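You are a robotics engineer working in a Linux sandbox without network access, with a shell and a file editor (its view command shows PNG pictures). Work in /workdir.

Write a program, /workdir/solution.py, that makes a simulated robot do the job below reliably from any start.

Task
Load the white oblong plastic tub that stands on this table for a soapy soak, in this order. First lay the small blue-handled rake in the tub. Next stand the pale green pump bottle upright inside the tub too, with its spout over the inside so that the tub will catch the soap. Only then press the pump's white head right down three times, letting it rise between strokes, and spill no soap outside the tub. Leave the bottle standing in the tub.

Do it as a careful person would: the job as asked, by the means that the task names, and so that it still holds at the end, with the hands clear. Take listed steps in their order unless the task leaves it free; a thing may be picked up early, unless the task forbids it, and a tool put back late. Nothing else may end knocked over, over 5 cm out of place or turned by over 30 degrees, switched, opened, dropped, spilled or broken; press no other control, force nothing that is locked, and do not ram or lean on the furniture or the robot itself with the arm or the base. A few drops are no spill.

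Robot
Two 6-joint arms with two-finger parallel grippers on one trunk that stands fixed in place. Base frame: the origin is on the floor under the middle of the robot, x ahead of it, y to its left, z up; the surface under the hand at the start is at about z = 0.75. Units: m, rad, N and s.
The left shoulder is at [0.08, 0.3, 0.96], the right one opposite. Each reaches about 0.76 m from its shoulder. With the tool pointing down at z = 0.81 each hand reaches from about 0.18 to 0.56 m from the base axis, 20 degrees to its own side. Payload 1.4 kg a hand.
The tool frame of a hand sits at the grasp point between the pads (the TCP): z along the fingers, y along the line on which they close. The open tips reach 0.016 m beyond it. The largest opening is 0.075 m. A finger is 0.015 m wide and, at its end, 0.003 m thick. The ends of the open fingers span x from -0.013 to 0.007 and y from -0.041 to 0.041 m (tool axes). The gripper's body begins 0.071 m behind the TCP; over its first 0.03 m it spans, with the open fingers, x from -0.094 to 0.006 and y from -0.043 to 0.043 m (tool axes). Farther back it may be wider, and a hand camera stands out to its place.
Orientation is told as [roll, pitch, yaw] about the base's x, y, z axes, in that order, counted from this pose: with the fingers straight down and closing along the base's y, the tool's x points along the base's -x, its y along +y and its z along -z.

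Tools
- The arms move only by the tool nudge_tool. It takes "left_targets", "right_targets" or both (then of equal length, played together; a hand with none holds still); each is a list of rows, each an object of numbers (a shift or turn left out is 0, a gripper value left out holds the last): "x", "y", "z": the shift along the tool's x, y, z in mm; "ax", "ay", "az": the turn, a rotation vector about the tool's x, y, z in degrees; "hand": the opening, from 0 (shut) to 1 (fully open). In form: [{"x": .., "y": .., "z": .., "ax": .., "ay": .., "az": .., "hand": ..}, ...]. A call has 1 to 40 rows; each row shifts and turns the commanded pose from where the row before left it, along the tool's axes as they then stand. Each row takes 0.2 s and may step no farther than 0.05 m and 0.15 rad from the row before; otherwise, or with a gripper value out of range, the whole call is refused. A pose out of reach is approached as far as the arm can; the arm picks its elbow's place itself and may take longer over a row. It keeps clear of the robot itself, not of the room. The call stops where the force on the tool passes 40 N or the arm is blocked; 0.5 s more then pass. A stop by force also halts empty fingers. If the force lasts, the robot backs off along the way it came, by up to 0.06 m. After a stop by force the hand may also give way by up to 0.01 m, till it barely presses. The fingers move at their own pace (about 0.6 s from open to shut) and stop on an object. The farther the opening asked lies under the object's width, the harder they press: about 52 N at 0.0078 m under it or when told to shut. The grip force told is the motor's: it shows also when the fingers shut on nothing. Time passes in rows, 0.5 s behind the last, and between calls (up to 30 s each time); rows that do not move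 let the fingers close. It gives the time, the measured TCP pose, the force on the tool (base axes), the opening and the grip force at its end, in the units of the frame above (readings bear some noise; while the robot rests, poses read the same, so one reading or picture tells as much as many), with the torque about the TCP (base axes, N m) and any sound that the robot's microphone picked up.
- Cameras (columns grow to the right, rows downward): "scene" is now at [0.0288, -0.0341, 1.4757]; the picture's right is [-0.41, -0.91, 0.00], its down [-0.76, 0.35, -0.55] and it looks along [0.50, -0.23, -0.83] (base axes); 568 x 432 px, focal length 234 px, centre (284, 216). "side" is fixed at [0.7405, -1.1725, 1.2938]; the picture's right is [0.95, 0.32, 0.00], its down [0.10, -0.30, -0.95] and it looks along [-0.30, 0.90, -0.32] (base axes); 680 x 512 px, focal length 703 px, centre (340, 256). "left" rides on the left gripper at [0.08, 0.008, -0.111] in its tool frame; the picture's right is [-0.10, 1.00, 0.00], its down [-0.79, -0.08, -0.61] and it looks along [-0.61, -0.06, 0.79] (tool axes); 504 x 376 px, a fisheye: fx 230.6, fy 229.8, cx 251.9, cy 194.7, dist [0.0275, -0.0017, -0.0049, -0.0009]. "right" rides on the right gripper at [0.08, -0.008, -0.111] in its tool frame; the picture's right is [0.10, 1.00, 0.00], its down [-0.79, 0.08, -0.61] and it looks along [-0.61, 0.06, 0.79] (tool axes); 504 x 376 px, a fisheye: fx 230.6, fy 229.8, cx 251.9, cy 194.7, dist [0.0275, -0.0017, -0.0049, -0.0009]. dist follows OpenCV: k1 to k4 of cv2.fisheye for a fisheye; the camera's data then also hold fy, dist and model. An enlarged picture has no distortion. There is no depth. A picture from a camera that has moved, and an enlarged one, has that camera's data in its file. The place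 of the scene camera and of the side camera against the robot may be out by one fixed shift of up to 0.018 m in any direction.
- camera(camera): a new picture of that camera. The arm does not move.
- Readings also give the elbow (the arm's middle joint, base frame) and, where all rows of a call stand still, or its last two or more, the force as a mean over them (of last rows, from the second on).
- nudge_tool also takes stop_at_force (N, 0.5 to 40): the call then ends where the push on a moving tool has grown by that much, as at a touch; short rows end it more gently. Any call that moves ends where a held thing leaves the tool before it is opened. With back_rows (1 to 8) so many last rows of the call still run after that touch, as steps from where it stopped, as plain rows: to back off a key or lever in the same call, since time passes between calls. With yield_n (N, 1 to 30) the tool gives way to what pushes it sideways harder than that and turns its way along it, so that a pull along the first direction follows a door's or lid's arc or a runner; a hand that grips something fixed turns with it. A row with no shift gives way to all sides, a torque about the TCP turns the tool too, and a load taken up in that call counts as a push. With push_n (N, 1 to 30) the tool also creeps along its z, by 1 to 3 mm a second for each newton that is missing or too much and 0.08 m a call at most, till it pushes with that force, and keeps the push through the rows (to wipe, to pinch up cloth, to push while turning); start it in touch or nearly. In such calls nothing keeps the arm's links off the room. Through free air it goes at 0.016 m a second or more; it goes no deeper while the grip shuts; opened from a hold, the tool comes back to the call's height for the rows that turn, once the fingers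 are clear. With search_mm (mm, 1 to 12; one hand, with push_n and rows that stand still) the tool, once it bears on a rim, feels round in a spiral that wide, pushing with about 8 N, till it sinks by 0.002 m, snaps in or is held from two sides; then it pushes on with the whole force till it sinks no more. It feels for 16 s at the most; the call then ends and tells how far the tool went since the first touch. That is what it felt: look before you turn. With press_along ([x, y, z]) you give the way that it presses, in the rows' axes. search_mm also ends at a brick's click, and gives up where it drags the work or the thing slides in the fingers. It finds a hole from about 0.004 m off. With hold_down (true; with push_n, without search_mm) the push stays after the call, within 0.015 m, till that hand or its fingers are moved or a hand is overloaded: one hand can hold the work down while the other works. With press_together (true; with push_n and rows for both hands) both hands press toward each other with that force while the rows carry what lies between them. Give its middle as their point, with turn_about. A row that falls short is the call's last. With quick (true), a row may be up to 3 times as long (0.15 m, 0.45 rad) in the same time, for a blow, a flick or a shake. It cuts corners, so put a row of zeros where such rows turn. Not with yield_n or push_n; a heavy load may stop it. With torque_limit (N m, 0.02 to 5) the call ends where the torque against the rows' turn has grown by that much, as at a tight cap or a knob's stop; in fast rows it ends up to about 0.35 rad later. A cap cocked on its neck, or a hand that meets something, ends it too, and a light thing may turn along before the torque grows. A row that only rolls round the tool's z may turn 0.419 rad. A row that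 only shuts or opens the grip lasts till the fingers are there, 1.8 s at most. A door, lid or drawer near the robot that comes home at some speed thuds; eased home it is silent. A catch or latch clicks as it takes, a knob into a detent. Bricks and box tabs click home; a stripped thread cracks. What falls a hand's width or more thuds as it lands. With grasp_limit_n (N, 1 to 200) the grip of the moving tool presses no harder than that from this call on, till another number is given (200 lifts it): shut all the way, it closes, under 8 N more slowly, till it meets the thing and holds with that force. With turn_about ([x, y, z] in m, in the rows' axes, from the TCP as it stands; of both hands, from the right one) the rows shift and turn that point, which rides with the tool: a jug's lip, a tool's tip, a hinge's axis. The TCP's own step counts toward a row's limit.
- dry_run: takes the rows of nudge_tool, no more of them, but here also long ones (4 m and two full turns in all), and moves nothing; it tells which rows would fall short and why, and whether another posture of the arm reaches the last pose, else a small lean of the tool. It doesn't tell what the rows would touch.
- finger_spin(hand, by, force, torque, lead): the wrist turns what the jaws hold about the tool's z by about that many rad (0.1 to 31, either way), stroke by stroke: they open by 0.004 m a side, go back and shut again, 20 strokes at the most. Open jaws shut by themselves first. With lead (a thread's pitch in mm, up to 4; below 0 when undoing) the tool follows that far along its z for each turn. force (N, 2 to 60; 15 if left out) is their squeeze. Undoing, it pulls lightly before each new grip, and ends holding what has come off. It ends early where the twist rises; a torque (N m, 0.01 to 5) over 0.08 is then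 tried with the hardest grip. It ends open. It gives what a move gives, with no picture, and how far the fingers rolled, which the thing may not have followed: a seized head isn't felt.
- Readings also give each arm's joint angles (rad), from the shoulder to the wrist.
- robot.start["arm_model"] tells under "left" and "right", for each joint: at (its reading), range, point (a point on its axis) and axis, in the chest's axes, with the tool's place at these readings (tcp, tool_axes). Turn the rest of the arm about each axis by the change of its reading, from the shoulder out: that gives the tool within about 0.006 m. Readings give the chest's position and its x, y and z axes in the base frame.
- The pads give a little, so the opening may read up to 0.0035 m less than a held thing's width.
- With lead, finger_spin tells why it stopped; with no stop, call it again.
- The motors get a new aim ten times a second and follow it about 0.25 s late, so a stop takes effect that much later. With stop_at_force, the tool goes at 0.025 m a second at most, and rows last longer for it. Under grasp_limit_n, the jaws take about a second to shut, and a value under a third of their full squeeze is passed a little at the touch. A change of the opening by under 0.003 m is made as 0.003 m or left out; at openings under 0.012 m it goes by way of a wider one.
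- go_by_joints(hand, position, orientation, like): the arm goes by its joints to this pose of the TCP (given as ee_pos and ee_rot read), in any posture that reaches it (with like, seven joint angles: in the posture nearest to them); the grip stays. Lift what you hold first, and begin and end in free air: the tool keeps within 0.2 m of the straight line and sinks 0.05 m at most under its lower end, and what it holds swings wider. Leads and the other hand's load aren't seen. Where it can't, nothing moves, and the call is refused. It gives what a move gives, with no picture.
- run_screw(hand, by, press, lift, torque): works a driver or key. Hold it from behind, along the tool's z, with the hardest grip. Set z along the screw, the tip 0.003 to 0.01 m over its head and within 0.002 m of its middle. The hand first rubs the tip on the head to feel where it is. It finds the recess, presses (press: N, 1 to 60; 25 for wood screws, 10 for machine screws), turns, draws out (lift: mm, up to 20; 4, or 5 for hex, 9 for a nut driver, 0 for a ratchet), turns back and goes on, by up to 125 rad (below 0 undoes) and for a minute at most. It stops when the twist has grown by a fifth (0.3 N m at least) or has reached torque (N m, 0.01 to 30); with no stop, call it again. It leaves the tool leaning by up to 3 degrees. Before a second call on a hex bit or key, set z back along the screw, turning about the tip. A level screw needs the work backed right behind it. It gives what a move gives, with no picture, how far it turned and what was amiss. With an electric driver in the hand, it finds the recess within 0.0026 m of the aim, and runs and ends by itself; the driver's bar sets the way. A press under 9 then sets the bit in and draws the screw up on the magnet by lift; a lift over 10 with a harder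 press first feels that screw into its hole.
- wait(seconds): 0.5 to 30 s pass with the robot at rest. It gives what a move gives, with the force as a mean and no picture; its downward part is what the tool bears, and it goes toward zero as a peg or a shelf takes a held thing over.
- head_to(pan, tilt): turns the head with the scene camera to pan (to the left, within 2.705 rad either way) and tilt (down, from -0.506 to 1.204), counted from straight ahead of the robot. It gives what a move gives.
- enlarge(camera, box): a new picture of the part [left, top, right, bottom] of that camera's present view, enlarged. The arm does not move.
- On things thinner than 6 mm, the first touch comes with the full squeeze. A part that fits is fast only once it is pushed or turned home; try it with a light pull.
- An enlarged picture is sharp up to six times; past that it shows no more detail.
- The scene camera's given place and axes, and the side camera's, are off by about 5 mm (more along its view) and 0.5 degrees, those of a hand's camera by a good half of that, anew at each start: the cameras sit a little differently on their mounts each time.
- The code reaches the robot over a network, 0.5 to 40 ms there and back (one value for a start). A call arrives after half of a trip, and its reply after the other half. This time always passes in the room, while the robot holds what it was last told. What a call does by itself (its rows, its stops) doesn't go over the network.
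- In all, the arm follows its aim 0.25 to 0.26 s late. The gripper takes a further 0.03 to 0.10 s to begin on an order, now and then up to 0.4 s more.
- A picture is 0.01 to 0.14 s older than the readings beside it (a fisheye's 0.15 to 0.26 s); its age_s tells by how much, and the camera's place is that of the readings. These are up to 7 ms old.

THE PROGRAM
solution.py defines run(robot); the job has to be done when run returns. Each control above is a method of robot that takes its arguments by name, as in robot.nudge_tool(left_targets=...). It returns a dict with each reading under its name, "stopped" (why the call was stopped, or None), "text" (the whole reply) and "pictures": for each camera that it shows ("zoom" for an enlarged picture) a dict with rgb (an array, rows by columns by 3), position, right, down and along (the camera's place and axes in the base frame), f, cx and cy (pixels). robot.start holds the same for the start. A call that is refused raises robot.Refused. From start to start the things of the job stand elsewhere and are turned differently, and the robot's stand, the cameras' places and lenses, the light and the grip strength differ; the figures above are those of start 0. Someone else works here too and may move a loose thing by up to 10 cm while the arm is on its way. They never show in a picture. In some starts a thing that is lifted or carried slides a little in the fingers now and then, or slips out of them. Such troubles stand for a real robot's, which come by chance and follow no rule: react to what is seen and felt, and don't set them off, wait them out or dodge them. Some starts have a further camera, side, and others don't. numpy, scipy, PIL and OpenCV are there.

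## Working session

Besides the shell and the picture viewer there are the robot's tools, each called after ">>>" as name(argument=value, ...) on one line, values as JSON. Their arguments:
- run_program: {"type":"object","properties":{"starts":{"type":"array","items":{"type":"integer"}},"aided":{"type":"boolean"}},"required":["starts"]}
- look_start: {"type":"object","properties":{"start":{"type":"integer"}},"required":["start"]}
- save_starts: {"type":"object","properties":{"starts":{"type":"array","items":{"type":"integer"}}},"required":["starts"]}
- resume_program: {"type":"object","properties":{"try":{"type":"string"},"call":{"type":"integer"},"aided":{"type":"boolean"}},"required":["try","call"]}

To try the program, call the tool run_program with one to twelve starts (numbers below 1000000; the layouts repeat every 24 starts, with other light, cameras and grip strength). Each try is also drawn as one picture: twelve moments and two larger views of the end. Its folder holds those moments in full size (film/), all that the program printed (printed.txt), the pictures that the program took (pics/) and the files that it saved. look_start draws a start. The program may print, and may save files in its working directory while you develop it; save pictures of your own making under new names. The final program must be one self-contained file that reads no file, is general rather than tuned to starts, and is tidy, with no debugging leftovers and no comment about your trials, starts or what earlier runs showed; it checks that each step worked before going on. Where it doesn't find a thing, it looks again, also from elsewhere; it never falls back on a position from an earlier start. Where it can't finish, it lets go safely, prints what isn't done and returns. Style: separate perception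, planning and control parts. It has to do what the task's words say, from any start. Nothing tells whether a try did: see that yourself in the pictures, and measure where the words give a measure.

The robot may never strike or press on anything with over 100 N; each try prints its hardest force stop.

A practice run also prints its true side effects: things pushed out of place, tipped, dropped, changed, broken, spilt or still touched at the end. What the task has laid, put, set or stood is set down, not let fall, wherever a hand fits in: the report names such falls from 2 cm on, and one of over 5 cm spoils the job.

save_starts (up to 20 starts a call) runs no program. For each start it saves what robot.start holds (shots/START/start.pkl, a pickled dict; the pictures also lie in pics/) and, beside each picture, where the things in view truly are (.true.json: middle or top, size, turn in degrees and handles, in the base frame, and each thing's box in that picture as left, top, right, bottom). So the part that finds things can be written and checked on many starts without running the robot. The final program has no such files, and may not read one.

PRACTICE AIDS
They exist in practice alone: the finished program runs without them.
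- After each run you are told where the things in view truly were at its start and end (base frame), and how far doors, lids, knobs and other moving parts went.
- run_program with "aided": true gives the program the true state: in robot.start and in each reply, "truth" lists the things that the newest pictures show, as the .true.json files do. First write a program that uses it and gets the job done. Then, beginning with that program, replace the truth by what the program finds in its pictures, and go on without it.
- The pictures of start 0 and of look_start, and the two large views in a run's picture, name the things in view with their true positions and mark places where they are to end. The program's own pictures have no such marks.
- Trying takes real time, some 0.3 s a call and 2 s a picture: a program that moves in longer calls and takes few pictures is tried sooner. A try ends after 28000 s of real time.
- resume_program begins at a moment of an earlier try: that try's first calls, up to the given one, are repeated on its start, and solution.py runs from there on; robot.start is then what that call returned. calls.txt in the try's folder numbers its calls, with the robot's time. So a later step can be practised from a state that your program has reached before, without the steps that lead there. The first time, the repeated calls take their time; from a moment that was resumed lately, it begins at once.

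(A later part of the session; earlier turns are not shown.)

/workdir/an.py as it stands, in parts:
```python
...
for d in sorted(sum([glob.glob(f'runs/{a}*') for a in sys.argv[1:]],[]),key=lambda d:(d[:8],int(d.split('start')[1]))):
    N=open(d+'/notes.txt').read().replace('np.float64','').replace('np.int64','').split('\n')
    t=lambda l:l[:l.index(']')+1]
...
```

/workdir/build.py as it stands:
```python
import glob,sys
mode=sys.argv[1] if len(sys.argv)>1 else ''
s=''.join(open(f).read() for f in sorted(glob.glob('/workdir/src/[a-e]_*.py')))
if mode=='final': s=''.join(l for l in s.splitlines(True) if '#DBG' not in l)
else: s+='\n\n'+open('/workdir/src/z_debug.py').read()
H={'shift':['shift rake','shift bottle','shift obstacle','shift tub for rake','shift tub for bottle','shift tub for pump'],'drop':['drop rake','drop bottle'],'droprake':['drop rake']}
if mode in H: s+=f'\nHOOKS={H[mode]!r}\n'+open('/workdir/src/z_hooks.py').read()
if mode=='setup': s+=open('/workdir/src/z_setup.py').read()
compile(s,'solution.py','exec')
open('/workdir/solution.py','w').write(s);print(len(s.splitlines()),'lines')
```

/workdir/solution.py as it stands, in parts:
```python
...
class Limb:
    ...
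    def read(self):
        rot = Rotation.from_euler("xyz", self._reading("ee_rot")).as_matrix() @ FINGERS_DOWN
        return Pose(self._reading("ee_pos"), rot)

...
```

>>> run_program(starts=[251,252,253,254,255,256,257,258,259,260,261,262])

```text
start 251: the program ran to its end; ended at 279 s after 207 calls; force stops 0; side effects: none; picture: runs/025_start251/film.png
truly, at the start (base frame, m): brush-cleaning rake middle [0.46, 0.273, 0.757], turned -170.0 degrees; soaking tub top [0.511, -0.086, 0.753], turned -158.0 degrees; refill pump bottle middle [0.498, 0.137, 0.813], turned -120.0 degrees; refill bottle's pump middle [0.488, 0.143, 0.909], slid to -0.0 (shut 0.0, open 0.013); soaking tub middle [0.511, -0.086, 0.787], turned -158.0 degrees; old toothbrush middle [0.66, 0.215, 0.758], turned -10.0 degrees; top right table drawer middle [0.506, -0.394, 0.619], slid to 0.0 (shut 0.0, open 0.344); sponge middle [0.65, 0.45, 0.766]; top left table drawer middle [0.506, 0.486, 0.619], slid to 0.0 (shut 0.0, open 0.344); lilac hairbrush middle [0.706, 0.36, 0.764], turned 3.0 degrees; centre table drawer middle [0.506, 0.045, 0.618], slid to 0.0 (shut 0.0, open 0.344); mint hairbrush middle [0.776, -0.298, 0.764], turned 6.0 degrees; flat hair tangle middle [0.817, -0.295, 0.782]; pink hairbrush middle [0.779, -0.418, 0.764], turned -5.0 degrees; plastic cup middle [0.805, 0.45, 0.8], turned -90.0 degrees
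truly, at the end (base frame, m): brush-cleaning rake middle [0.553, -0.073, 0.761], turned 10.0 degrees; refill pump bottle middle [0.445, -0.114, 0.817], turned 112.0 degrees; refill bottle's pump middle [0.455, -0.11, 0.913], slid to -0.0 (shut 0.0, open 0.013); top left table drawer middle [0.506, 0.486, 0.619], slid to 0.0 (shut 0.0, open 0.344); sponge middle [0.65, 0.45, 0.766]
truly, parts that move: refill bottle's pump slides from 0 (shut) to 13 (open) mm: -0 at the start, -0 to 13 on the way, -0 at the end; top right table drawer slides from 0 (shut) to 344 (open) mm: 0 at the start, 0 to 0 on the way, 0 at the end; top left table drawer slides from 0 (shut) to 344 (open) mm: 0 at the start, 0 to 0 on the way, 0 at the end; centre table drawer slides from 0 (shut) to 344 (open) mm: 0 at the start, 0 to 0 on the way, 0 at the end; middle left table drawer slides from 0 (shut) to 344 (open) mm: 0 at the start, 0 to 0 on the way, 0 at the end; table cupboard door turns from 0 (shut) to 105 (open) degrees: 0 at the start, 0 to 0 on the way, 0 at the end
Done: rake and bottle are in the tub, and the pump was pressed three times.

start 252: the program ran to its end; ended at 227 s after 170 calls; force stops 0; side effects: none; picture: runs/025_start252/film.png
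truly, at the start (base frame, m): brush-cleaning rake middle [0.328, 0.082, 0.757], turned 83.0 degrees; soaking tub top [0.418, -0.152, 0.753], turned -20.0 degrees; refill pump bottle middle [0.411, 0.166, 0.813], turned 5.0 degrees; refill bottle's pump middle [0.412, 0.155, 0.909], slid to -0.0 (shut 0.0, open 0.013); soaking tub middle [0.418, -0.152, 0.787], turned -20.0 degrees; sponge middle [0.55, 0.4, 0.766]; old toothbrush middle [0.56, 0.165, 0.758], turned -10.0 degrees; lilac hairbrush middle [0.606, 0.31, 0.764], turned 3.0 degrees; top left table drawer middle [0.406, 0.436, 0.619], slid to 0.0 (shut 0.0, open 0.344); top right table drawer middle [0.406, -0.444, 0.619], slid to 0.0 (shut 0.0, open 0.344); mint hairbrush middle [0.676, -0.348, 0.764], turned 6.0 degrees; plastic cup middle [0.705, 0.4, 0.8], turned -90.0 degrees; flat hair tangle middle [0.717, -0.345, 0.782]; pink hairbrush middle [0.679, -0.468, 0.764], turned -5.0 degrees; round hair tangle middle [0.756, -0.338, 0.782]; long hair tangle middle [0.724, -0.467, 0.782]
truly, at the end (base frame, m): brush-cleaning rake middle [0.477, -0.172, 0.761], turned -20.0 degrees; soaking tub top [0.418, -0.152, 0.753], turned -20.0 degrees; refill pump bottle middle [0.344, -0.112, 0.817], turned 71.0 degrees; refill bottle's pump middle [0.354, -0.116, 0.913], slid to -0.0 (shut 0.0, open 0.013); hair dryer plug middle [0.578, 0.625, 0.791], turned -90.0 degrees; sponge middle [0.55, 0.4, 0.766]; top right table drawer middle [0.406, -0.444, 0.619], slid to 0.0 (shut 0.0, open 0.344); top left table drawer middle [0.406, 0.436, 0.619], slid to 0.0 (shut 0.0, open 0.344); soaking tub middle [0.418, -0.152, 0.787], turned -20.0 degrees; spray bottle trigger middle [0.703, 0.645, 0.975], turned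 to -0.0 degrees (shut 0.0, open 20.0)
truly, parts that move: refill bottle's pump slides from 0 (shut) to 13 (open) mm: -0 at the start, -0 to 13 on the way, -0 at the end; top left table drawer slides from 0 (shut) to 344 (open) mm: 0 at the start, 0 to 0 on the way, 0 at the end; top right table drawer slides from 0 (shut) to 344 (open) mm: 0 at the start, 0 to 0 on the way, 0 at the end; spray bottle trigger turns from 0 (shut) to 20 (open) degrees: -0 at the start, -0 to -0 on the way, -0 at the end; centre table drawer slides from 0 (shut) to 344 (open) mm: 0 at the start, 0 to 0 on the way, 0 at the end
Done: rake and bottle are in the tub, and the pump was pressed three times.

start 253: the program ran to its end; ended at 176 s after 134 calls; force stops 0; side effects: none; picture: runs/025_start253/film.png
truly, at the start (base frame, m): brush-cleaning rake middle [0.31, 0.135, 0.757], turned 77.0 degrees; soaking tub top [0.397, -0.119, 0.753], turned 134.0 degrees; refill pump bottle middle [0.407, 0.169, 0.813], turned -28.0 degrees; refill bottle's pump middle [0.402, 0.159, 0.909], slid to -0.0 (shut 0.0, open 0.013); soaking tub middle [0.397, -0.119, 0.787], turned 134.0 degrees; old toothbrush middle [0.56, 0.215, 0.758], turned -10.0 degrees; sponge middle [0.55, 0.45, 0.766]; lilac hairbrush middle [0.606, 0.36, 0.764], turned 3.0 degrees; top right table drawer middle [0.406, -0.394, 0.619], slid to 0.0 (shut 0.0, open 0.344); mint hairbrush middle [0.676, -0.298, 0.764], turned 6.0 degrees; top left table drawer middle [0.406, 0.486, 0.619], slid to 0.0 (shut 0.0, open 0.344); flat hair tangle middle [0.717, -0.295, 0.782]; pink hairbrush middle [0.679, -0.418, 0.764], turned -5.0 degrees; plastic cup middle [0.705, 0.45, 0.8], turned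 -90.0 degrees; long hair tangle middle [0.724, -0.417, 0.782]; centre table drawer middle [0.406, 0.045, 0.618], slid to 0.0 (shut 0.0, open 0.344)
truly, at the end (base frame, m): brush-cleaning rake middle [0.376, -0.074, 0.761], turned 134.0 degrees; soaking tub top [0.397, -0.119, 0.753], turned 134.0 degrees; refill pump bottle middle [0.448, -0.169, 0.817], turned -124.0 degrees; refill bottle's pump middle [0.439, -0.162, 0.913], slid to -0.0 (shut 0.0, open 0.013); sponge middle [0.55, 0.45, 0.766]; top left table drawer middle [0.406, 0.486, 0.619], slid to 0.0 (shut 0.0, open 0.344); hair dryer plug middle [0.578, 0.675, 0.791], turned -90.0 degrees; top right table drawer middle [0.406, -0.394, 0.619], slid to 0.0 (shut 0.0, open 0.344); lilac hairbrush middle [0.606, 0.36, 0.764], turned 3.0 degrees
truly, parts that move: refill bottle's pump slides from 0 (shut) to 13 (open) mm: -0 at the start, -0 to 13 on the way, -0 at the end; top right table drawer slides from 0 (shut) to 344 (open) mm: 0 at the start, 0 to 0 on the way, 0 at the end; top left table drawer slides from 0 (shut) to 344 (open) mm: 0 at the start, 0 to 0 on the way, 0 at the end; centre table drawer slides from 0 (shut) to 344 (open) mm: 0 at the start, 0 to 0 on the way, 0 at the end; middle right table drawer slides from 0 (shut) to 344 (open) mm: 0 at the start, 0 to 0 on the way, 0 at the end
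Done: rake and bottle are in the tub, and the pump was pressed three times.

start 254: the program ran to its end; ended at 230 s after 174 calls; force stops 0; side effects: none; picture: runs/025_start254/film.png
truly, at the start (base frame, m): brush-cleaning rake middle [0.289, 0.098, 0.757], turned -161.0 degrees; soaking tub top [0.418, -0.138, 0.753], turned 110.0 degrees; refill pump bottle middle [0.426, 0.074, 0.813], turned 137.0 degrees; refill bottle's pump middle [0.434, 0.082, 0.909], slid to -0.0 (shut 0.0, open 0.013); soaking tub middle [0.418, -0.138, 0.787], turned 110.0 degrees; sponge middle [0.55, 0.4, 0.766]; old toothbrush middle [0.56, 0.165, 0.758], turned -10.0 degrees; lilac hairbrush middle [0.606, 0.31, 0.764], turned 3.0 degrees; top left table drawer middle [0.406, 0.436, 0.619], slid to 0.0 (shut 0.0, open 0.344); top right table drawer middle [0.406, -0.444, 0.619], slid to 0.0 (shut 0.0, open 0.344); mint hairbrush middle [0.676, -0.348, 0.764], turned 6.0 degrees; plastic cup middle [0.705, 0.4, 0.8], turned -90.0 degrees; flat hair tangle middle [0.717, -0.345, 0.782]; pink hairbrush middle [0.679, -0.468, 0.764], turned -5.0 degrees; round hair tangle middle [0.756, -0.338, 0.782]; hair dryer plug middle [0.578, 0.625, 0.791], turned -90.0 degrees
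truly, at the end (base frame, m): brush-cleaning rake middle [0.406, -0.1, 0.761], turned -70.0 degrees; soaking tub top [0.418, -0.138, 0.753], turned 110.0 degrees; refill pump bottle middle [0.443, -0.207, 0.817], turned -172.0 degrees; refill bottle's pump middle [0.441, -0.196, 0.913], slid to -0.0 (shut 0.0, open 0.013); hair dryer plug middle [0.578, 0.625, 0.791], turned -90.0 degrees; sponge middle [0.55, 0.4, 0.766]; top right table drawer middle [0.406, -0.444, 0.619], slid to 0.0 (shut 0.0, open 0.344); top left table drawer middle [0.406, 0.436, 0.619], slid to 0.0 (shut 0.0, open 0.344); spray bottle trigger middle [0.703, 0.645, 0.975], turned to -0.0 degrees (shut 0.0, open 20.0)
truly, parts that move: refill bottle's pump slides from 0 (shut) to 13 (open) mm: -0 at the start, -0 to 13 on the way, -0 at the end; top left table drawer slides from 0 (shut) to 344 (open) mm: 0 at the start, 0 to 0 on the way, 0 at the end; top right table drawer slides from 0 (shut) to 344 (open) mm: 0 at the start, 0 to 0 on the way, 0 at the end; spray bottle trigger turns from 0 (shut) to 20 (open) degrees: -0 at the start, -0 to -0 on the way, -0 at the end; centre table drawer slides from 0 (shut) to 344 (open) mm: 0 at the start, 0 to 0 on the way, 0 at the end; middle left table drawer slides from 0 (shut) to 344 (open) mm: 0 at the start, 0 to 0 on the way, 0 at the end
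Done: rake and bottle are in the tub, and the pump was pressed three times.

start 255: the program ran to its end; ended at 176 s after 132 calls; force stops 0; side effects: none; picture: runs/025_start255/film.png
truly, at the start (base frame, m): brush-cleaning rake middle [0.357, 0.047, 0.757], turned -57.0 degrees; soaking tub top [0.49, -0.155, 0.753], turned -7.0 degrees; refill pump bottle middle [0.509, 0.025, 0.813], turned 91.0 degrees; refill bottle's pump middle [0.52, 0.025, 0.909], slid to -0.0 (shut 0.0, open 0.013); soaking tub middle [0.49, -0.155, 0.787], turned -7.0 degrees; sponge middle [0.65, 0.35, 0.766]; top left table drawer middle [0.506, 0.386, 0.619], slid to 0.0 (shut 0.0, open 0.344); old toothbrush middle [0.66, 0.115, 0.758], turned -10.0 degrees; top right table drawer middle [0.506, -0.494, 0.619], slid to 0.0 (shut 0.0, open 0.344); lilac hairbrush middle [0.706, 0.26, 0.764], turned 3.0 degrees; centre table drawer middle [0.506, -0.055, 0.618], slid to 0.0 (shut 0.0, open 0.344); hair dryer plug middle [0.678, 0.575, 0.791], turned -90.0 degrees; plastic cup middle [0.805, 0.35, 0.8], turned -90.0 degrees; mint hairbrush middle [0.776, -0.398, 0.764], turned 6.0 degrees; flat hair tangle middle [0.817, -0.395, 0.782]
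truly, at the end (base frame, m): brush-cleaning rake middle [0.529, -0.174, 0.761], turned -8.0 degrees; refill pump bottle middle [0.42, -0.145, 0.817], turned 82.0 degrees; refill bottle's pump middle [0.431, -0.146, 0.913], slid to -0.0 (shut 0.0, open 0.013); top right table drawer middle [0.506, -0.494, 0.619], slid to 0.0 (shut 0.0, open 0.344); hair dryer plug middle [0.678, 0.575, 0.791], turned -90.0 degrees; top left table drawer middle [0.506, 0.386, 0.619], slid to 0.0 (shut 0.0, open 0.344)
truly, parts that move: refill bottle's pump slides from 0 (shut) to 13 (open) mm: -0 at the start, -0 to 13 on the way, -0 at the end; top left table drawer slides from 0 (shut) to 344 (open) mm: 0 at the start, 0 to 0 on the way, 0 at the end; top right table drawer slides from 0 (shut) to 344 (open) mm: 0 at the start, 0 to 0 on the way, 0 at the end; centre table drawer slides from 0 (shut) to 344 (open) mm: 0 at the start, 0 to 0 on the way, 0 at the end
Done: rake and bottle are in the tub, and the pump was pressed three times.

start 256: the program ran to its end; ended at 228 s after 169 calls; force stops 0; side effects: none; picture: runs/025_start256/film.png
truly, at the start (base frame, m): brush-cleaning rake middle [0.325, 0.199, 0.757], turned -152.0 degrees; soaking tub top [0.434, -0.145, 0.753], turned 46.0 degrees; refill pump bottle middle [0.442, 0.087, 0.813], turned -155.0 degrees; refill bottle's pump middle [0.437, 0.097, 0.909], slid to -0.0 (shut 0.0, open 0.013); soaking tub middle [0.434, -0.145, 0.787], turned 46.0 degrees; sponge middle [0.6, 0.4, 0.766]; old toothbrush middle [0.61, 0.165, 0.758], turned -10.0 degrees; lilac hairbrush middle [0.656, 0.31, 0.764], turned 3.0 degrees; top left table drawer middle [0.456, 0.436, 0.619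], slid to 0.0 (shut 0.0, open 0.344); top right table drawer middle [0.456, -0.444, 0.619], slid to 0.0 (shut 0.0, open 0.344); mint hairbrush middle [0.726, -0.348, 0.764], turned 6.0 degrees; plastic cup middle [0.755, 0.4, 0.8], turned -90.0 degrees; flat hair tangle middle [0.767, -0.345, 0.782]; centre table drawer middle [0.456, -0.005, 0.618], slid to 0.0 (shut 0.0, open 0.344); pink hairbrush middle [0.729, -0.468, 0.764], turned -5.0 degrees; hair dryer plug middle [0.628, 0.625, 0.791], turned -90.0 degrees
truly, at the end (base frame, m): brush-cleaning rake middle [0.465, -0.115, 0.761], turned 45.0 degrees; soaking tub top [0.434, -0.145, 0.753], turned 46.0 degrees; refill pump bottle middle [0.387, -0.197, 0.817], turned 136.0 degrees; refill bottle's pump middle [0.395, -0.189, 0.913], slid to -0.0 (shut 0.0, open 0.013); top right table drawer middle [0.456, -0.444, 0.619], slid to 0.0 (shut 0.0, open 0.344); sponge middle [0.6, 0.4, 0.766]; hair dryer plug middle [0.628, 0.625, 0.791], turned -90.0 degrees; top left table drawer middle [0.456, 0.436, 0.619], slid to 0.0 (shut 0.0, open 0.344); soaking tub middle [0.434, -0.145, 0.787], turned 46.0 degrees
truly, parts that move: refill bottle's pump slides from 0 (shut) to 13 (open) mm: -0 at the start, -0 to 13 on the way, -0 at the end; top left table drawer slides from 0 (shut) to 344 (open) mm: 0 at the start, 0 to 0 on the way, 0 at the end; top right table drawer slides from 0 (shut) to 344 (open) mm: 0 at the start, 0 to 0 on the way, 0 at the end; centre table drawer slides from 0 (shut) to 344 (open) mm: 0 at the start, 0 to 0 on the way, 0 at the end; middle left table drawer slides from 0 (shut) to 344 (open) mm: 0 at the start, 0 to 0 on the way, 0 at the end; table cupboard door turns from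 0 (shut) to 105 (open) degrees: 0 at the start, 0 to 0 on the way, 0 at the end; middle right table drawer slides from 0 (shut) to 344 (open) mm: 0 at the start, 0 to 0 on the way, 0 at the end
Done: rake and bottle are in the tub, and the pump was pressed three times.

start 257: the program ran to its end; ended at 214 s after 168 calls; force stops 0; side effects: none; picture: runs/025_start257/film.png
truly, at the start (base frame, m): brush-cleaning rake middle [0.361, 0.07, 0.757], turned -178.0 degrees; soaking tub top [0.449, -0.283, 0.753], turned -180.0 degrees; refill pump bottle middle [0.484, -0.003, 0.813], turned 152.0 degrees; refill bottle's pump middle [0.489, 0.007, 0.909], slid to -0.0 (shut 0.0, open 0.013); soaking tub middle [0.449, -0.283, 0.787], turned -180.0 degrees; sponge middle [0.6, 0.35, 0.766]; top left table drawer middle [0.456, 0.386, 0.619], slid to 0.0 (shut 0.0, open 0.344); old toothbrush middle [0.61, 0.115, 0.758], turned -10.0 degrees; lilac hairbrush middle [0.656, 0.26, 0.764], turned 3.0 degrees; top right table drawer middle [0.456, -0.494, 0.619], slid to 0.0 (shut 0.0, open 0.344); centre table drawer middle [0.456, -0.055, 0.618], slid to 0.0 (shut 0.0, open 0.344); hair dryer plug middle [0.628, 0.575, 0.791], turned -90.0 degrees; plastic cup middle [0.755, 0.35, 0.8], turned -90.0 degrees; mint hairbrush middle [0.726, -0.398, 0.764], turned 6.0 degrees; flat hair tangle middle [0.767, -0.395, 0.782]; pink hairbrush middle [0.729, -0.518, 0.764], turned -5.0 degrees
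truly, at the end (base frame, m): brush-cleaning rake middle [0.48, -0.276, 0.761], turned -168.0 degrees; soaking tub top [0.449, -0.283, 0.753], turned -180.0 degrees; refill pump bottle middle [0.371, -0.284, 0.817], turned 90.0 degrees; refill bottle's pump middle [0.382, -0.284, 0.913], slid to -0.0 (shut 0.0, open 0.013); soaking tub middle [0.449, -0.283, 0.787], turned -180.0 degrees; top right table drawer middle [0.456, -0.494, 0.619], slid to 0.0 (shut 0.0, open 0.344); hair dryer plug middle [0.628, 0.575, 0.791], turned -90.0 degrees; sponge middle [0.6, 0.35, 0.766]; top left table drawer middle [0.456, 0.386, 0.619], slid to 0.0 (shut 0.0, open 0.344)
truly, parts that move: refill bottle's pump slides from 0 (shut) to 13 (open) mm: -0 at the start, -0 to 13 on the way, -0 at the end; top left table drawer slides from 0 (shut) to 344 (open) mm: 0 at the start, 0 to 0 on the way, 0 at the end; top right table drawer slides from 0 (shut) to 344 (open) mm: 0 at the start, 0 to 0 on the way, 0 at the end; centre table drawer slides from 0 (shut) to 344 (open) mm: 0 at the start, 0 to 0 on the way, 0 at the end; middle right table drawer slides from 0 (shut) to 344 (open) mm: 0 at the start, 0 to 0 on the way, 0 at the end
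Looking again: the bottle has slid in the fingers.
Done: rake and bottle are in the tub, and the pump was pressed three times.

start 258: the program ran to its end; ended at 267 s after 206 calls; force stops 0; side effects: none; picture: runs/025_start258/film.png
truly, at the start (base frame, m): brush-cleaning rake middle [0.345, 0.174, 0.757], turned 105.0 degrees; soaking tub top [0.412, -0.158, 0.753], turned 27.0 degrees; refill pump bottle middle [0.417, 0.028, 0.813], turned 35.0 degrees; refill bottle's pump middle [0.423, 0.019, 0.909], slid to -0.0 (shut 0.0, open 0.013); soaking tub middle [0.412, -0.158, 0.787], turned 27.0 degrees; sponge middle [0.55, 0.4, 0.766]; old toothbrush middle [0.56, 0.165, 0.758], turned -10.0 degrees; lilac hairbrush middle [0.606, 0.31, 0.764], turned 3.0 degrees; top left table drawer middle [0.406, 0.436, 0.619], slid to 0.0 (shut 0.0, open 0.344); top right table drawer middle [0.406, -0.444, 0.619], slid to 0.0 (shut 0.0, open 0.344); mint hairbrush middle [0.676, -0.348, 0.764], turned 6.0 degrees; plastic cup middle [0.705, 0.4, 0.8], turned -90.0 degrees; flat hair tangle middle [0.717, -0.345, 0.782]; pink hairbrush middle [0.679, -0.468, 0.764], turned -5.0 degrees; round hair tangle middle [0.756, -0.338, 0.782]; hair dryer plug middle [0.578, 0.625, 0.791], turned -90.0 degrees
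truly, at the end (base frame, m): brush-cleaning rake middle [0.44, -0.147, 0.761], turned 27.0 degrees; soaking tub top [0.413, -0.16, 0.753], turned 27.0 degrees; refill pump bottle middle [0.337, -0.199, 0.817], turned 117.0 degrees; refill bottle's pump middle [0.347, -0.194, 0.913], slid to -0.0 (shut 0.0, open 0.013); sponge middle [0.55, 0.4, 0.766]; hair dryer plug middle [0.578, 0.625, 0.791], turned -90.0 degrees; top right table drawer middle [0.406, -0.444, 0.619], slid to 0.0 (shut 0.0, open 0.344); top left table drawer middle [0.406, 0.436, 0.619], slid to 0.0 (shut 0.0, open 0.344); soaking tub middle [0.413, -0.16, 0.787], turned 27.0 degrees
truly, parts that move: refill bottle's pump slides from 0 (shut) to 13 (open) mm: -0 at the start, -0 to 13 on the way, -0 at the end; top left table drawer slides from 0 (shut) to 344 (open) mm: 0 at the start, 0 to 0 on the way, 0 at the end; top right table drawer slides from 0 (shut) to 344 (open) mm: 0 at the start, 0 to 0 on the way, 0 at the end; spray bottle trigger turns from 0 (shut) to 20 (open) degrees: -0 at the start, -0 to -0 on the way, -0 at the end; centre table drawer slides from 0 (shut) to 344 (open) mm: 0 at the start, 0 to 0 on the way, 0 at the end; middle left table drawer slides from 0 (shut) to 344 (open) mm: 0 at the start, 0 to 0 on the way, 0 at the end; table cupboard door turns from 0 (shut) to 105 (open) degrees: 0 at the start, 0 to 0 on the way, 0 at the end; middle right table drawer slides from 0 (shut) to 344 (open) mm: 0 at the start, 0 to 0 on the way, 0 at the end
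Done: rake and bottle are in the tub, and the pump was pressed three times.

start 259: the program ran to its end; ended at 235 s after 173 calls; force stops 0; side effects: none; picture: runs/025_start259/film.png
truly, at the start (base frame, m): brush-cleaning rake middle [0.351, 0.122, 0.757], turned -22.0 degrees; soaking tub top [0.461, -0.145, 0.753], turned 179.0 degrees; refill pump bottle middle [0.495, 0.03, 0.813], turned -4.0 degrees; refill bottle's pump middle [0.494, 0.019, 0.909], slid to -0.0 (shut 0.0, open 0.013); soaking tub middle [0.461, -0.145, 0.787], turned 179.0 degrees; sponge middle [0.6, 0.4, 0.766]; old toothbrush middle [0.61, 0.165, 0.758], turned -10.0 degrees; lilac hairbrush middle [0.656, 0.31, 0.764], turned 3.0 degrees; top left table drawer middle [0.456, 0.436, 0.619], slid to 0.0 (shut 0.0, open 0.344); top right table drawer middle [0.456, -0.444, 0.619], slid to 0.0 (shut 0.0, open 0.344); mint hairbrush middle [0.726, -0.348, 0.764], turned 6.0 degrees; plastic cup middle [0.755, 0.4, 0.8], turned -90.0 degrees; flat hair tangle middle [0.767, -0.345, 0.782]; centre table drawer middle [0.456, -0.005, 0.618], slid to 0.0 (shut 0.0, open 0.344); hair dryer plug middle [0.628, 0.625, 0.791], turned -90.0 degrees; pink hairbrush middle [0.729, -0.468, 0.764], turned -5.0 degrees
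truly, at the end (base frame, m): brush-cleaning rake middle [0.506, -0.147, 0.761], turned -2.0 degrees; soaking tub top [0.461, -0.145, 0.753], turned 179.0 degrees; refill pump bottle middle [0.389, -0.129, 0.817], turned 52.0 degrees; refill bottle's pump middle [0.398, -0.136, 0.913], slid to -0.0 (shut 0.0, open 0.013); top right table drawer middle [0.456, -0.444, 0.619], slid to 0.0 (shut 0.0, open 0.344); sponge middle [0.6, 0.4, 0.766]; top left table drawer middle [0.456, 0.436, 0.619], slid to 0.0 (shut 0.0, open 0.344); hair dryer plug middle [0.628, 0.625, 0.791], turned -90.0 degrees
truly, parts that move: refill bottle's pump slides from 0 (shut) to 13 (open) mm: -0 at the start, -0 to 13 on the way, -0 at the end; top left table drawer slides from 0 (shut) to 344 (open) mm: 0 at the start, 0 to 0 on the way, 0 at the end; top right table drawer slides from 0 (shut) to 344 (open) mm: 0 at the start, 0 to 0 on the way, 0 at the end; centre table drawer slides from 0 (shut) to 344 (open) mm: 0 at the start, 0 to 0 on the way, 0 at the end
Done: rake and bottle are in the tub, and the pump was pressed three times.

start 260: the program ran to its end; ended at 269 s after 209 calls; force stops 0; side effects: none; picture: runs/025_start260/film.png
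truly, at the start (base frame, m): brush-cleaning rake middle [0.433, 0.248, 0.757], turned -18.0 degrees; soaking tub top [0.435, -0.117, 0.753], turned -158.0 degrees; refill pump bottle middle [0.402, 0.141, 0.813], turned -117.0 degrees; refill bottle's pump middle [0.392, 0.146, 0.909], slid to -0.0 (shut 0.0, open 0.013); soaking tub middle [0.435, -0.117, 0.787], turned -158.0 degrees; old toothbrush middle [0.61, 0.215, 0.758], turned -10.0 degrees; sponge middle [0.6, 0.45, 0.766]; top right table drawer middle [0.456, -0.394, 0.619], slid to 0.0 (shut 0.0, open 0.344); lilac hairbrush middle [0.656, 0.36, 0.764], turned 3.0 degrees; top left table drawer middle [0.456, 0.486, 0.619], slid to 0.0 (shut 0.0, open 0.344); mint hairbrush middle [0.726, -0.298, 0.764], turned 6.0 degrees; centre table drawer middle [0.456, 0.045, 0.618], slid to 0.0 (shut 0.0, open 0.344); flat hair tangle middle [0.767, -0.295, 0.782]; pink hairbrush middle [0.729, -0.418, 0.764], turned -5.0 degrees; plastic cup middle [0.755, 0.45, 0.8], turned -90.0 degrees; long hair tangle middle [0.774, -0.417, 0.782]
truly, at the end (base frame, m): brush-cleaning rake middle [0.468, -0.115, 0.761], turned 34.0 degrees; soaking tub top [0.435, -0.117, 0.753], turned -158.0 degrees; refill pump bottle middle [0.357, -0.149, 0.817], turned 113.0 degrees; refill bottle's pump middle [0.367, -0.145, 0.913], slid to -0.0 (shut 0.0, open 0.013); sponge middle [0.6, 0.45, 0.766]; top left table drawer middle [0.456, 0.486, 0.619], slid to 0.0 (shut 0.0, open 0.344); hair dryer plug middle [0.628, 0.675, 0.791], turned -90.0 degrees; top right table drawer middle [0.456, -0.394, 0.619], slid to 0.0 (shut 0.0, open 0.344)
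truly, parts that move: refill bottle's pump slides from 0 (shut) to 13 (open) mm: -0 at the start, -0 to 13 on the way, -0 at the end; top right table drawer slides from 0 (shut) to 344 (open) mm: 0 at the start, 0 to 0 on the way, 0 at the end; top left table drawer slides from 0 (shut) to 344 (open) mm: 0 at the start, 0 to 0 on the way, 0 at the end; centre table drawer slides from 0 (shut) to 344 (open) mm: 0 at the start, 0 to 0 on the way, 0 at the end; middle left table drawer slides from 0 (shut) to 344 (open) mm: 0 at the start, 0 to 0 on the way, 0 at the end; table cupboard door turns from 0 (shut) to 105 (open) degrees: 0 at the start, 0 to 0 on the way, 0 at the end; middle right table drawer slides from 0 (shut) to 344 (open) mm: 0 at the start, 0 to 0 on the way, 0 at the end
Done: rake and bottle are in the tub, and the pump was pressed three times.

start 261: the program ran to its end; ended at 180 s after 134 calls; force stops 0; side effects: none; picture: runs/025_start261/film.png
truly, at the start (base frame, m): brush-cleaning rake middle [0.312, 0.169, 0.757], turned -96.0 degrees; soaking tub top [0.442, -0.122, 0.753], turned 142.0 degrees; refill pump bottle middle [0.401, 0.089, 0.813], turned 95.0 degrees; refill bottle's pump middle [0.412, 0.09, 0.909], slid to -0.0 (shut 0.0, open 0.013); soaking tub middle [0.442, -0.122, 0.787], turned 142.0 degrees; old toothbrush middle [0.61, 0.215, 0.758], turned -10.0 degrees; sponge middle [0.6, 0.45, 0.766]; top right table drawer middle [0.456, -0.394, 0.619], slid to 0.0 (shut 0.0, open 0.344); lilac hairbrush middle [0.656, 0.36, 0.764], turned 3.0 degrees; top left table drawer middle [0.456, 0.486, 0.619], slid to 0.0 (shut 0.0, open 0.344); mint hairbrush middle [0.726, -0.298, 0.764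], turned 6.0 degrees; centre table drawer middle [0.456, 0.045, 0.618], slid to 0.0 (shut 0.0, open 0.344); flat hair tangle middle [0.767, -0.295, 0.782]; pink hairbrush middle [0.729, -0.418, 0.764], turned -5.0 degrees; plastic cup middle [0.755, 0.45, 0.8], turned -90.0 degrees; long hair tangle middle [0.774, -0.417, 0.782]
truly, at the end (base frame, m): brush-cleaning rake middle [0.418, -0.087, 0.761], turned -39.0 degrees; soaking tub top [0.442, -0.122, 0.753], turned 142.0 degrees; refill pump bottle middle [0.494, -0.181, 0.817], turned -165.0 degrees; refill bottle's pump middle [0.491, -0.17, 0.913], slid to -0.0 (shut 0.0, open 0.013); sponge middle [0.6, 0.45, 0.766]; top left table drawer middle [0.456, 0.486, 0.619], slid to 0.0 (shut 0.0, open 0.344); top right table drawer middle [0.456, -0.394, 0.619], slid to 0.0 (shut 0.0, open 0.344); hair dryer plug middle [0.628, 0.675, 0.791], turned -90.0 degrees
truly, parts that move: refill bottle's pump slides from 0 (shut) to 13 (open) mm: -0 at the start, -0 to 13 on the way, -0 at the end; top right table drawer slides from 0 (shut) to 344 (open) mm: 0 at the start, 0 to 0 on the way, 0 at the end; top left table drawer slides from 0 (shut) to 344 (open) mm: 0 at the start, 0 to 0 on the way, 0 at the end; centre table drawer slides from 0 (shut) to 344 (open) mm: 0 at the start, 0 to 0 on the way, 0 at the end
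Done: rake and bottle are in the tub, and the pump was pressed three times.

start 262: the program ran to its end; ended at 226 s after 167 calls; force stops 0; side effects: none; picture: runs/025_start262/film.png
truly, at the start (base frame, m): brush-cleaning rake middle [0.343, 0.275, 0.757], turned 91.0 degrees; soaking tub top [0.466, -0.088, 0.753], turned -1.0 degrees; refill pump bottle middle [0.503, 0.099, 0.813], turned -22.0 degrees; refill bottle's pump middle [0.499, 0.089, 0.909], slid to -0.0 (shut 0.0, open 0.013); soaking tub middle [0.466, -0.088, 0.787], turned -1.0 degrees; old toothbrush middle [0.61, 0.215, 0.758], turned -10.0 degrees; sponge middle [0.6, 0.45, 0.766]; top right table drawer middle [0.456, -0.394, 0.619], slid to 0.0 (shut 0.0, open 0.344); lilac hairbrush middle [0.656, 0.36, 0.764], turned 3.0 degrees; top left table drawer middle [0.456, 0.486, 0.619], slid to 0.0 (shut 0.0, open 0.344); mint hairbrush middle [0.726, -0.298, 0.764], turned 6.0 degrees; centre table drawer middle [0.456, 0.045, 0.618], slid to 0.0 (shut 0.0, open 0.344); pink hairbrush middle [0.729, -0.418, 0.764], turned -5.0 degrees; plastic cup middle [0.755, 0.45, 0.8], turned -90.0 degrees; long hair tangle middle [0.774, -0.417, 0.782]; round hair tangle middle [0.806, -0.288, 0.782]
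truly, at the end (base frame, m): brush-cleaning rake middle [0.51, -0.091, 0.761], turned -1.0 degrees; refill pump bottle middle [0.395, -0.077, 0.817], turned 64.0 degrees; refill bottle's pump middle [0.405, -0.082, 0.913], slid to -0.0 (shut 0.0, open 0.013); sponge middle [0.6, 0.45, 0.766]; top left table drawer middle [0.456, 0.486, 0.619], slid to 0.0 (shut 0.0, open 0.344); top right table drawer middle [0.456, -0.394, 0.619], slid to 0.0 (shut 0.0, open 0.344); hair dryer plug middle [0.628, 0.675, 0.791], turned -90.0 degrees
truly, parts that move: refill bottle's pump slides from 0 (shut) to 13 (open) mm: -0 at the start, -0 to 13 on the way, -0 at the end; top right table drawer slides from 0 (shut) to 344 (open) mm: 0 at the start, 0 to 0 on the way, 0 at the end; top left table drawer slides from 0 (shut) to 344 (open) mm: 0 at the start, 0 to 0 on the way, 0 at the end; centre table drawer slides from 0 (shut) to 344 (open) mm: 0 at the start, 0 to 0 on the way, 0 at the end; middle left table drawer slides from 0 (shut) to 344 (open) mm: 0 at the start, 0 to 0 on the way, 0 at the end; table cupboard door turns from 0 (shut) to 105 (open) degrees: 0 at the start, 0 to 0 on the way, 0 at the end
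Done: rake and bottle are in the tub, and the pump was pressed three times.
```

```bash
cd /workdir && python an.py 025 | cut -c1-230; python build.py final; python -m pyflakes solution.py 2>&1 | head; awk 'length>104{print FILENAME":"FNR": "length}' solution.py; grep -n 'DBG\|note(\|keep(\|trace(\|dump(' solution.py
```

```text
025_start251 rL0 rR20 bL20 bR20 | unloc 2 / 35 | minshare {'r': 0.9, 't': 0.92, 'b': 0.94} held 0.89 maxshift 2 | press 6 [-1.0, -1.0, -18.0] pump [] | sought 0 resync 0 t [207 275.3]
025_start252 rL10 rR10 bL28 | unloc 0 / 29 | minshare {'r': 0.9, 't': 0.89, 'b': 0.93} held 0.89 maxshift 7 | press 6 [-2.0, -1.0, -11.0] pump [] | sought 0 resync 0 t [170 224.4]
025_start253 rL10 bR35 | unloc 0 / 22 | minshare {'r': 0.9, 't': 0.89, 'b': 0.9} held 0.86 maxshift 2 | press 6 [-1.0, 1.0, -14.0] pump [] | sought 0 resync 0 t [134 173.8]
025_start254 rL10 rL20 bR28 | unloc 0 / 31 | minshare {'r': 0.98, 't': 0.78, 'b': 0.72} held 0.94 maxshift 3 | press 6 [0.0, -0.0, -10.0] pump [] | sought 0 resync 0 t [174 226.8]
025_start255 rR10 bR35 | unloc 0 / 22 | minshare {'r': 0.9, 't': 0.97, 'b': 0.85} held 0.97 maxshift 2 | press 6 [-1.0, -0.0, -12.0] pump [] | sought 0 resync 0 t [132 173.3]
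025_start256 rL0 rR10 bR35 | unloc 2 / 28 | minshare {'r': 0.88, 't': 0.94, 'b': 0.88} held 0.94 maxshift 4 | press 6 [-2.0, -2.0, -15.0] pump [] | sought 0 resync 0 t [169 225.2]
025_start257 rR30 bR28 bR28 | unloc 1 / 28 | minshare {'r': 0.86, 't': 0.98, 'b': 0.96} held 0.63 maxshift 26 | press 6 [-1.0, -0.0, -12.0] pump [] | sought 0 resync 0 t [168 211.3]
      [76 104.4] UPSET the bottle has slid in the fingers
025_start258 rL10 rR0 bL10 bR10 | unloc 1 / 34 | minshare {'r': 0.9, 't': 0.95, 'b': 0.9} held 0.88 maxshift 3 | press 6 [-2.0, 0.0, -13.0] pump [] | sought 0 resync 0 t [206 264.2]
025_start259 rL0 rR10 bL35 | unloc 0 / 28 | minshare {'r': 0.91, 't': 0.9, 'b': 0.91} held 0.96 maxshift 3 | press 6 [-2.0, -0.0, -16.0] pump [] | sought 0 resync 0 t [173 232.3]
025_start260 rL0 rR0 bL10 bR10 | unloc 0 / 36 | minshare {'r': 0.96, 't': 0.91, 'b': 0.91} held 0.96 maxshift 5 | press 6 [-1.0, 1.0, -15.0] pump [] | sought 1 resync 0 t [209 266.8]
025_start261 rL20 bR35 | unloc 0 / 22 | minshare {'r': 0.92, 't': 0.82, 'b': 0.72} held 0.93 maxshift 4 | press 6 [-2.0, -1.0, -17.0] pump [] | sought 0 resync 0 t [134 177.6]
025_start262 rL0 rR10 bL35 | unloc 0 / 28 | minshare {'r': 0.89, 't': 0.94, 'b': 0.89} held 1.0 maxshift 2 | press 6 [-1.0, -1.0, -13.0] pump [] | sought 0 resync 0 t [167 222.8]
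1923 lines
python3.13: No module named pyflakes
solution.py:384: 110
solution.py:1670: 106
```

```bash
cd /workdir && cat > unused.py <<'E'
import ast,re,collections
s=open('solution.py').read(); t=ast.parse(s)
names=set()
for n in ast.walk(t):
    if isinstance(n,(ast.FunctionDef,ast.ClassDef)): names.add(n.name)
    if isinstance(n,ast.Name) and isinstance(n.ctx,ast.Store): names.add(n.id)
    if isinstance(n,ast.Attribute) and isinstance(n.ctx,ast.Store): names.add(n.attr)
    if isinstance(n,ast.alias): names.add((n.asname or n.name))
use=collections.Counter()
for n in ast.walk(t):
    if isinstance(n,ast.Name) and isinstance(n.ctx,ast.Load): use[n.id]+=1
    if isinstance(n,ast.Attribute) and isinstance(n.ctx,ast.Load): use[n.attr]+=1
print('unused:',sorted(k for k in names if not use[k]))
for f in ast.walk(t):
    if isinstance(f,ast.FunctionDef):
        ld={n.id for n in ast.walk(f) if isinstance(n,ast.Name) and isinstance(n.ctx,ast.Load)}
        st={n.id for n in ast.walk(f) if isinstance(n,ast.Name) and isinstance(n.ctx,ast.Store)}|{a.arg for a in f.args.args}
        u=st-ld-{'_','self','cls'}
        if u: print(f.name,u)
E
python unused.py
```

```text
unused: ['_', '__getitem__', '__init__', '__len__', '__matmul__', 'run', 'tilt']
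tub_edges {'tub'}
grasp_cost {'handling'}
```

```bash
cd /workdir && for d in 021_start231 022_start242 022_start249 025_start257 024_start2 024_start8; do echo "== $d"; grep -B16 'UPSET the bottle has slid in' runs/$d/notes.txt | grep 'held\|sink\|down\|truth pump\|truth bottle' | sed 's/np.float64//g; s/np.int64//g; s/array//g; s/  */ /g' | cut -c1-150; done
```

```text
== 021_start231
[71 90.9] held ('(0.4990,0.0233,0.7535 y2.3 t1.6)', (0.96), 100, ([-10.5, -4.3, -35.1, -1. , -0.2, 3.4])) gap 0.0288
[72 93.1] sink [ 1.7 -1. 0. ] 1.7 [-2.8 -2.1 -3.7]
[73 94.2] sink [-0.4 -1.3 1.3] 5.4 [-1.6 0.5 -1.5]
[74 95.3] sink [-3. -2.3 3.1] 8.6 [5.2 3.8 1.8]
[75 96.5] sink [-3.5 -2.2 5.5] 11.2 [7. 5.7 3.4]
[76 97.6] down (0.5188,0.0344,0.7476 y-0.8 t1.1) for (0.5126,0.0310,0.7500 y-1.0 t0.0) [-3.8 -1.9 -3.8]
== 022_start242
[105 137.0] held ('(0.4316,0.0345,0.7593 y74.9 t1.2)', (0.98), 113, ([-10.1, 3.1, -28.8, 0.9, -0.2, -0.8])) gap 0.0281
[106 138.9] sink [ 0.3 1.3 -5.6] 1.4 [-2.4 -1.7 -3.5]
[107 140.0] sink [-1.4 -0.4 -4.6] 5.4 [-1.1 -0.1 -1.8]
[108 141.1] sink [-1.1 -0.8 0.8] 5.0 [ 1.7 0.6 -0.8]
[109 142.2] sink [-1. -0.7 2.1] 8.7 [5.4 4.3 1.6]
[110 143.3] sink [-1. -0.8 3.6] 12.2 [5. 3.4 3.4]
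[111 144.7] down (0.4397,0.0464,0.7494 y75.5 t0.7) for (0.4382,0.0439,0.7500 y75.7 t0.0) [-1.1 -2.7 -2.2]
[135 175.7] held ('(0.4291,0.0336,0.7584 y72.9 t2.2)', (1.0), 114, ([ -8.3, 3. , -27.3, 1.1, -0.4, -2. ])) gap 0.0281
[136 177.7] sink [ 0.5 0.9 -7. ] 3.8 [-1.2 -0.6 -2.2]
[137 178.8] sink [-0.7 0.4 -3.2] 5.0 [ 0.9 -0.6 -2.1]
[138 180.0] sink [-0.6 0.1 0.5] 6.3 [2.2 1. 1. ]
[139 181.1] sink [-0.2 -0.3 2.3] 9.5 [4.7 3.3 2.4]
[140 182.2] sink [-0.3 -0.2 3.7] 13.1 [2.2 1.5 2.7]
[141 183.3] down (0.4402,0.0474,0.7485 y74.6 t0.7) for (0.4396,0.0451,0.7500 y74.9 t0.0) [-1.3 -2.3 -0.8]
== 022_start249
[66 86.5] held ('(0.4254,0.0675,0.7463 y-35.9 t0.5)', (1.0), 113, ([ -4.7, -0.6, -41.4, -0.4, 0. , -0.2])) gap 0.0301
[67 88.4] sink [ 3.4 -2.4 4.7] 4.0 [-1.6 1.6 0.5]
[68 89.5] sink [ 3.2 -2.3 5. ] 8.7 [-2.9 3.5 0.5]
[69 90.7] sink [ 2.6 -1.9 5.4] 13.3 [-0.5 1.5 2.5]
[70 91.8] down (0.4293,0.0649,0.7459 y-35.9 t0.4) for (0.4305,0.0653,0.7500 y-35.8 t0.0) [-6. 3.6 0.3]
== 025_start257
[67 93.8] held ('(0.4796,-0.0077,0.7630 y60.5 t1.1)', (0.99), 114, ([ -9.9, -0.3, -23.7, 0.8, -0.4, -1.8])) gap 0.0272
[68 95.8] sink [ 1.9 2.9 -7. ] 0.6 [-5.9 -3.8 -4.5]
[69 96.9] sink [-0.1 1.3 -5.3] 3.9 [-2.1 -2.8 -2.5]
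[70 98.0] sink [-2.3 -1.1 -0.5] 4.1 [ 2. 0. -0.2]
[71 99.2] sink [-2.5 -0.9 1.4] 7.2 [6.1 3.5 2.4]
[72 100.3] sink [-1.7 -0.8 1.7] 11.9 [-0.6 -1.6 1.3]
[73 101.5] down (0.4875,0.0054,0.7504 y61.9 t0.8) for (0.4853,0.0029,0.7500 y62.3 t0.0) [-4.8 -4.8 -3.5]
== 024_start2
[287 404.2] held ('(0.3356,0.0050,0.7529 y81.9 t0.6)', (0.95), 112, ([ -7.3, 1.2, -40.1, 0.4, 0.3, 2. ])) gap 0.0294
[288 405.9] sink [ 1.2 2.1 -1.4] 3.5 [-3.8 -5.2 0.3]
[289 407.0] sink [ 1.3 1.8 -1.3] 8.4 [-3.6 -4.3 -0.3]
[290 408.1] sink [ 1.1 1.7 -0.8] 12.9 [-0.4 -0.4 1.6]
[291 409.3] down (0.3374,0.0115,0.7515 y80.0 t0.3) for (0.3391,0.0120,0.7500 y79.7 t0.0) [-4.1 -6.1 0. ]
[294 412.4] truth bottle [0.328, 0.021, 0.813] 170.0 0 [0.75, 0.877]
== 024_start8
[168 242.9] held ('(0.4119,-0.4907,0.7487 y23.4 t0.2)', (1.0), 100, ([ 3.5, -0.9, -34.4, -1.1, -0.6, -1.3])) gap 0.03
[169 244.8] sink [ 1.8 -2.4 2.1] 4.2 [-4.4 3.7 -3.8]
[170 246.0] sink [ 1.6 -2.3 2.5] 8.8 [-2.8 2.4 -0.5]
[171 247.1] sink [ 1.5 -1.9 3.7] 12.6 [0.2 1.9 2.9]
[172 248.2] down (0.4140,-0.4937,0.7473 y24.0 t0.2) for (0.4150,-0.4952,0.7500 y24.3 t0.0) [-5.4 3.8 -2. ]
[175 251.3] truth bottle [0.417, -0.486, 0.813] 114.0 0 [0.75, 0.877]
```

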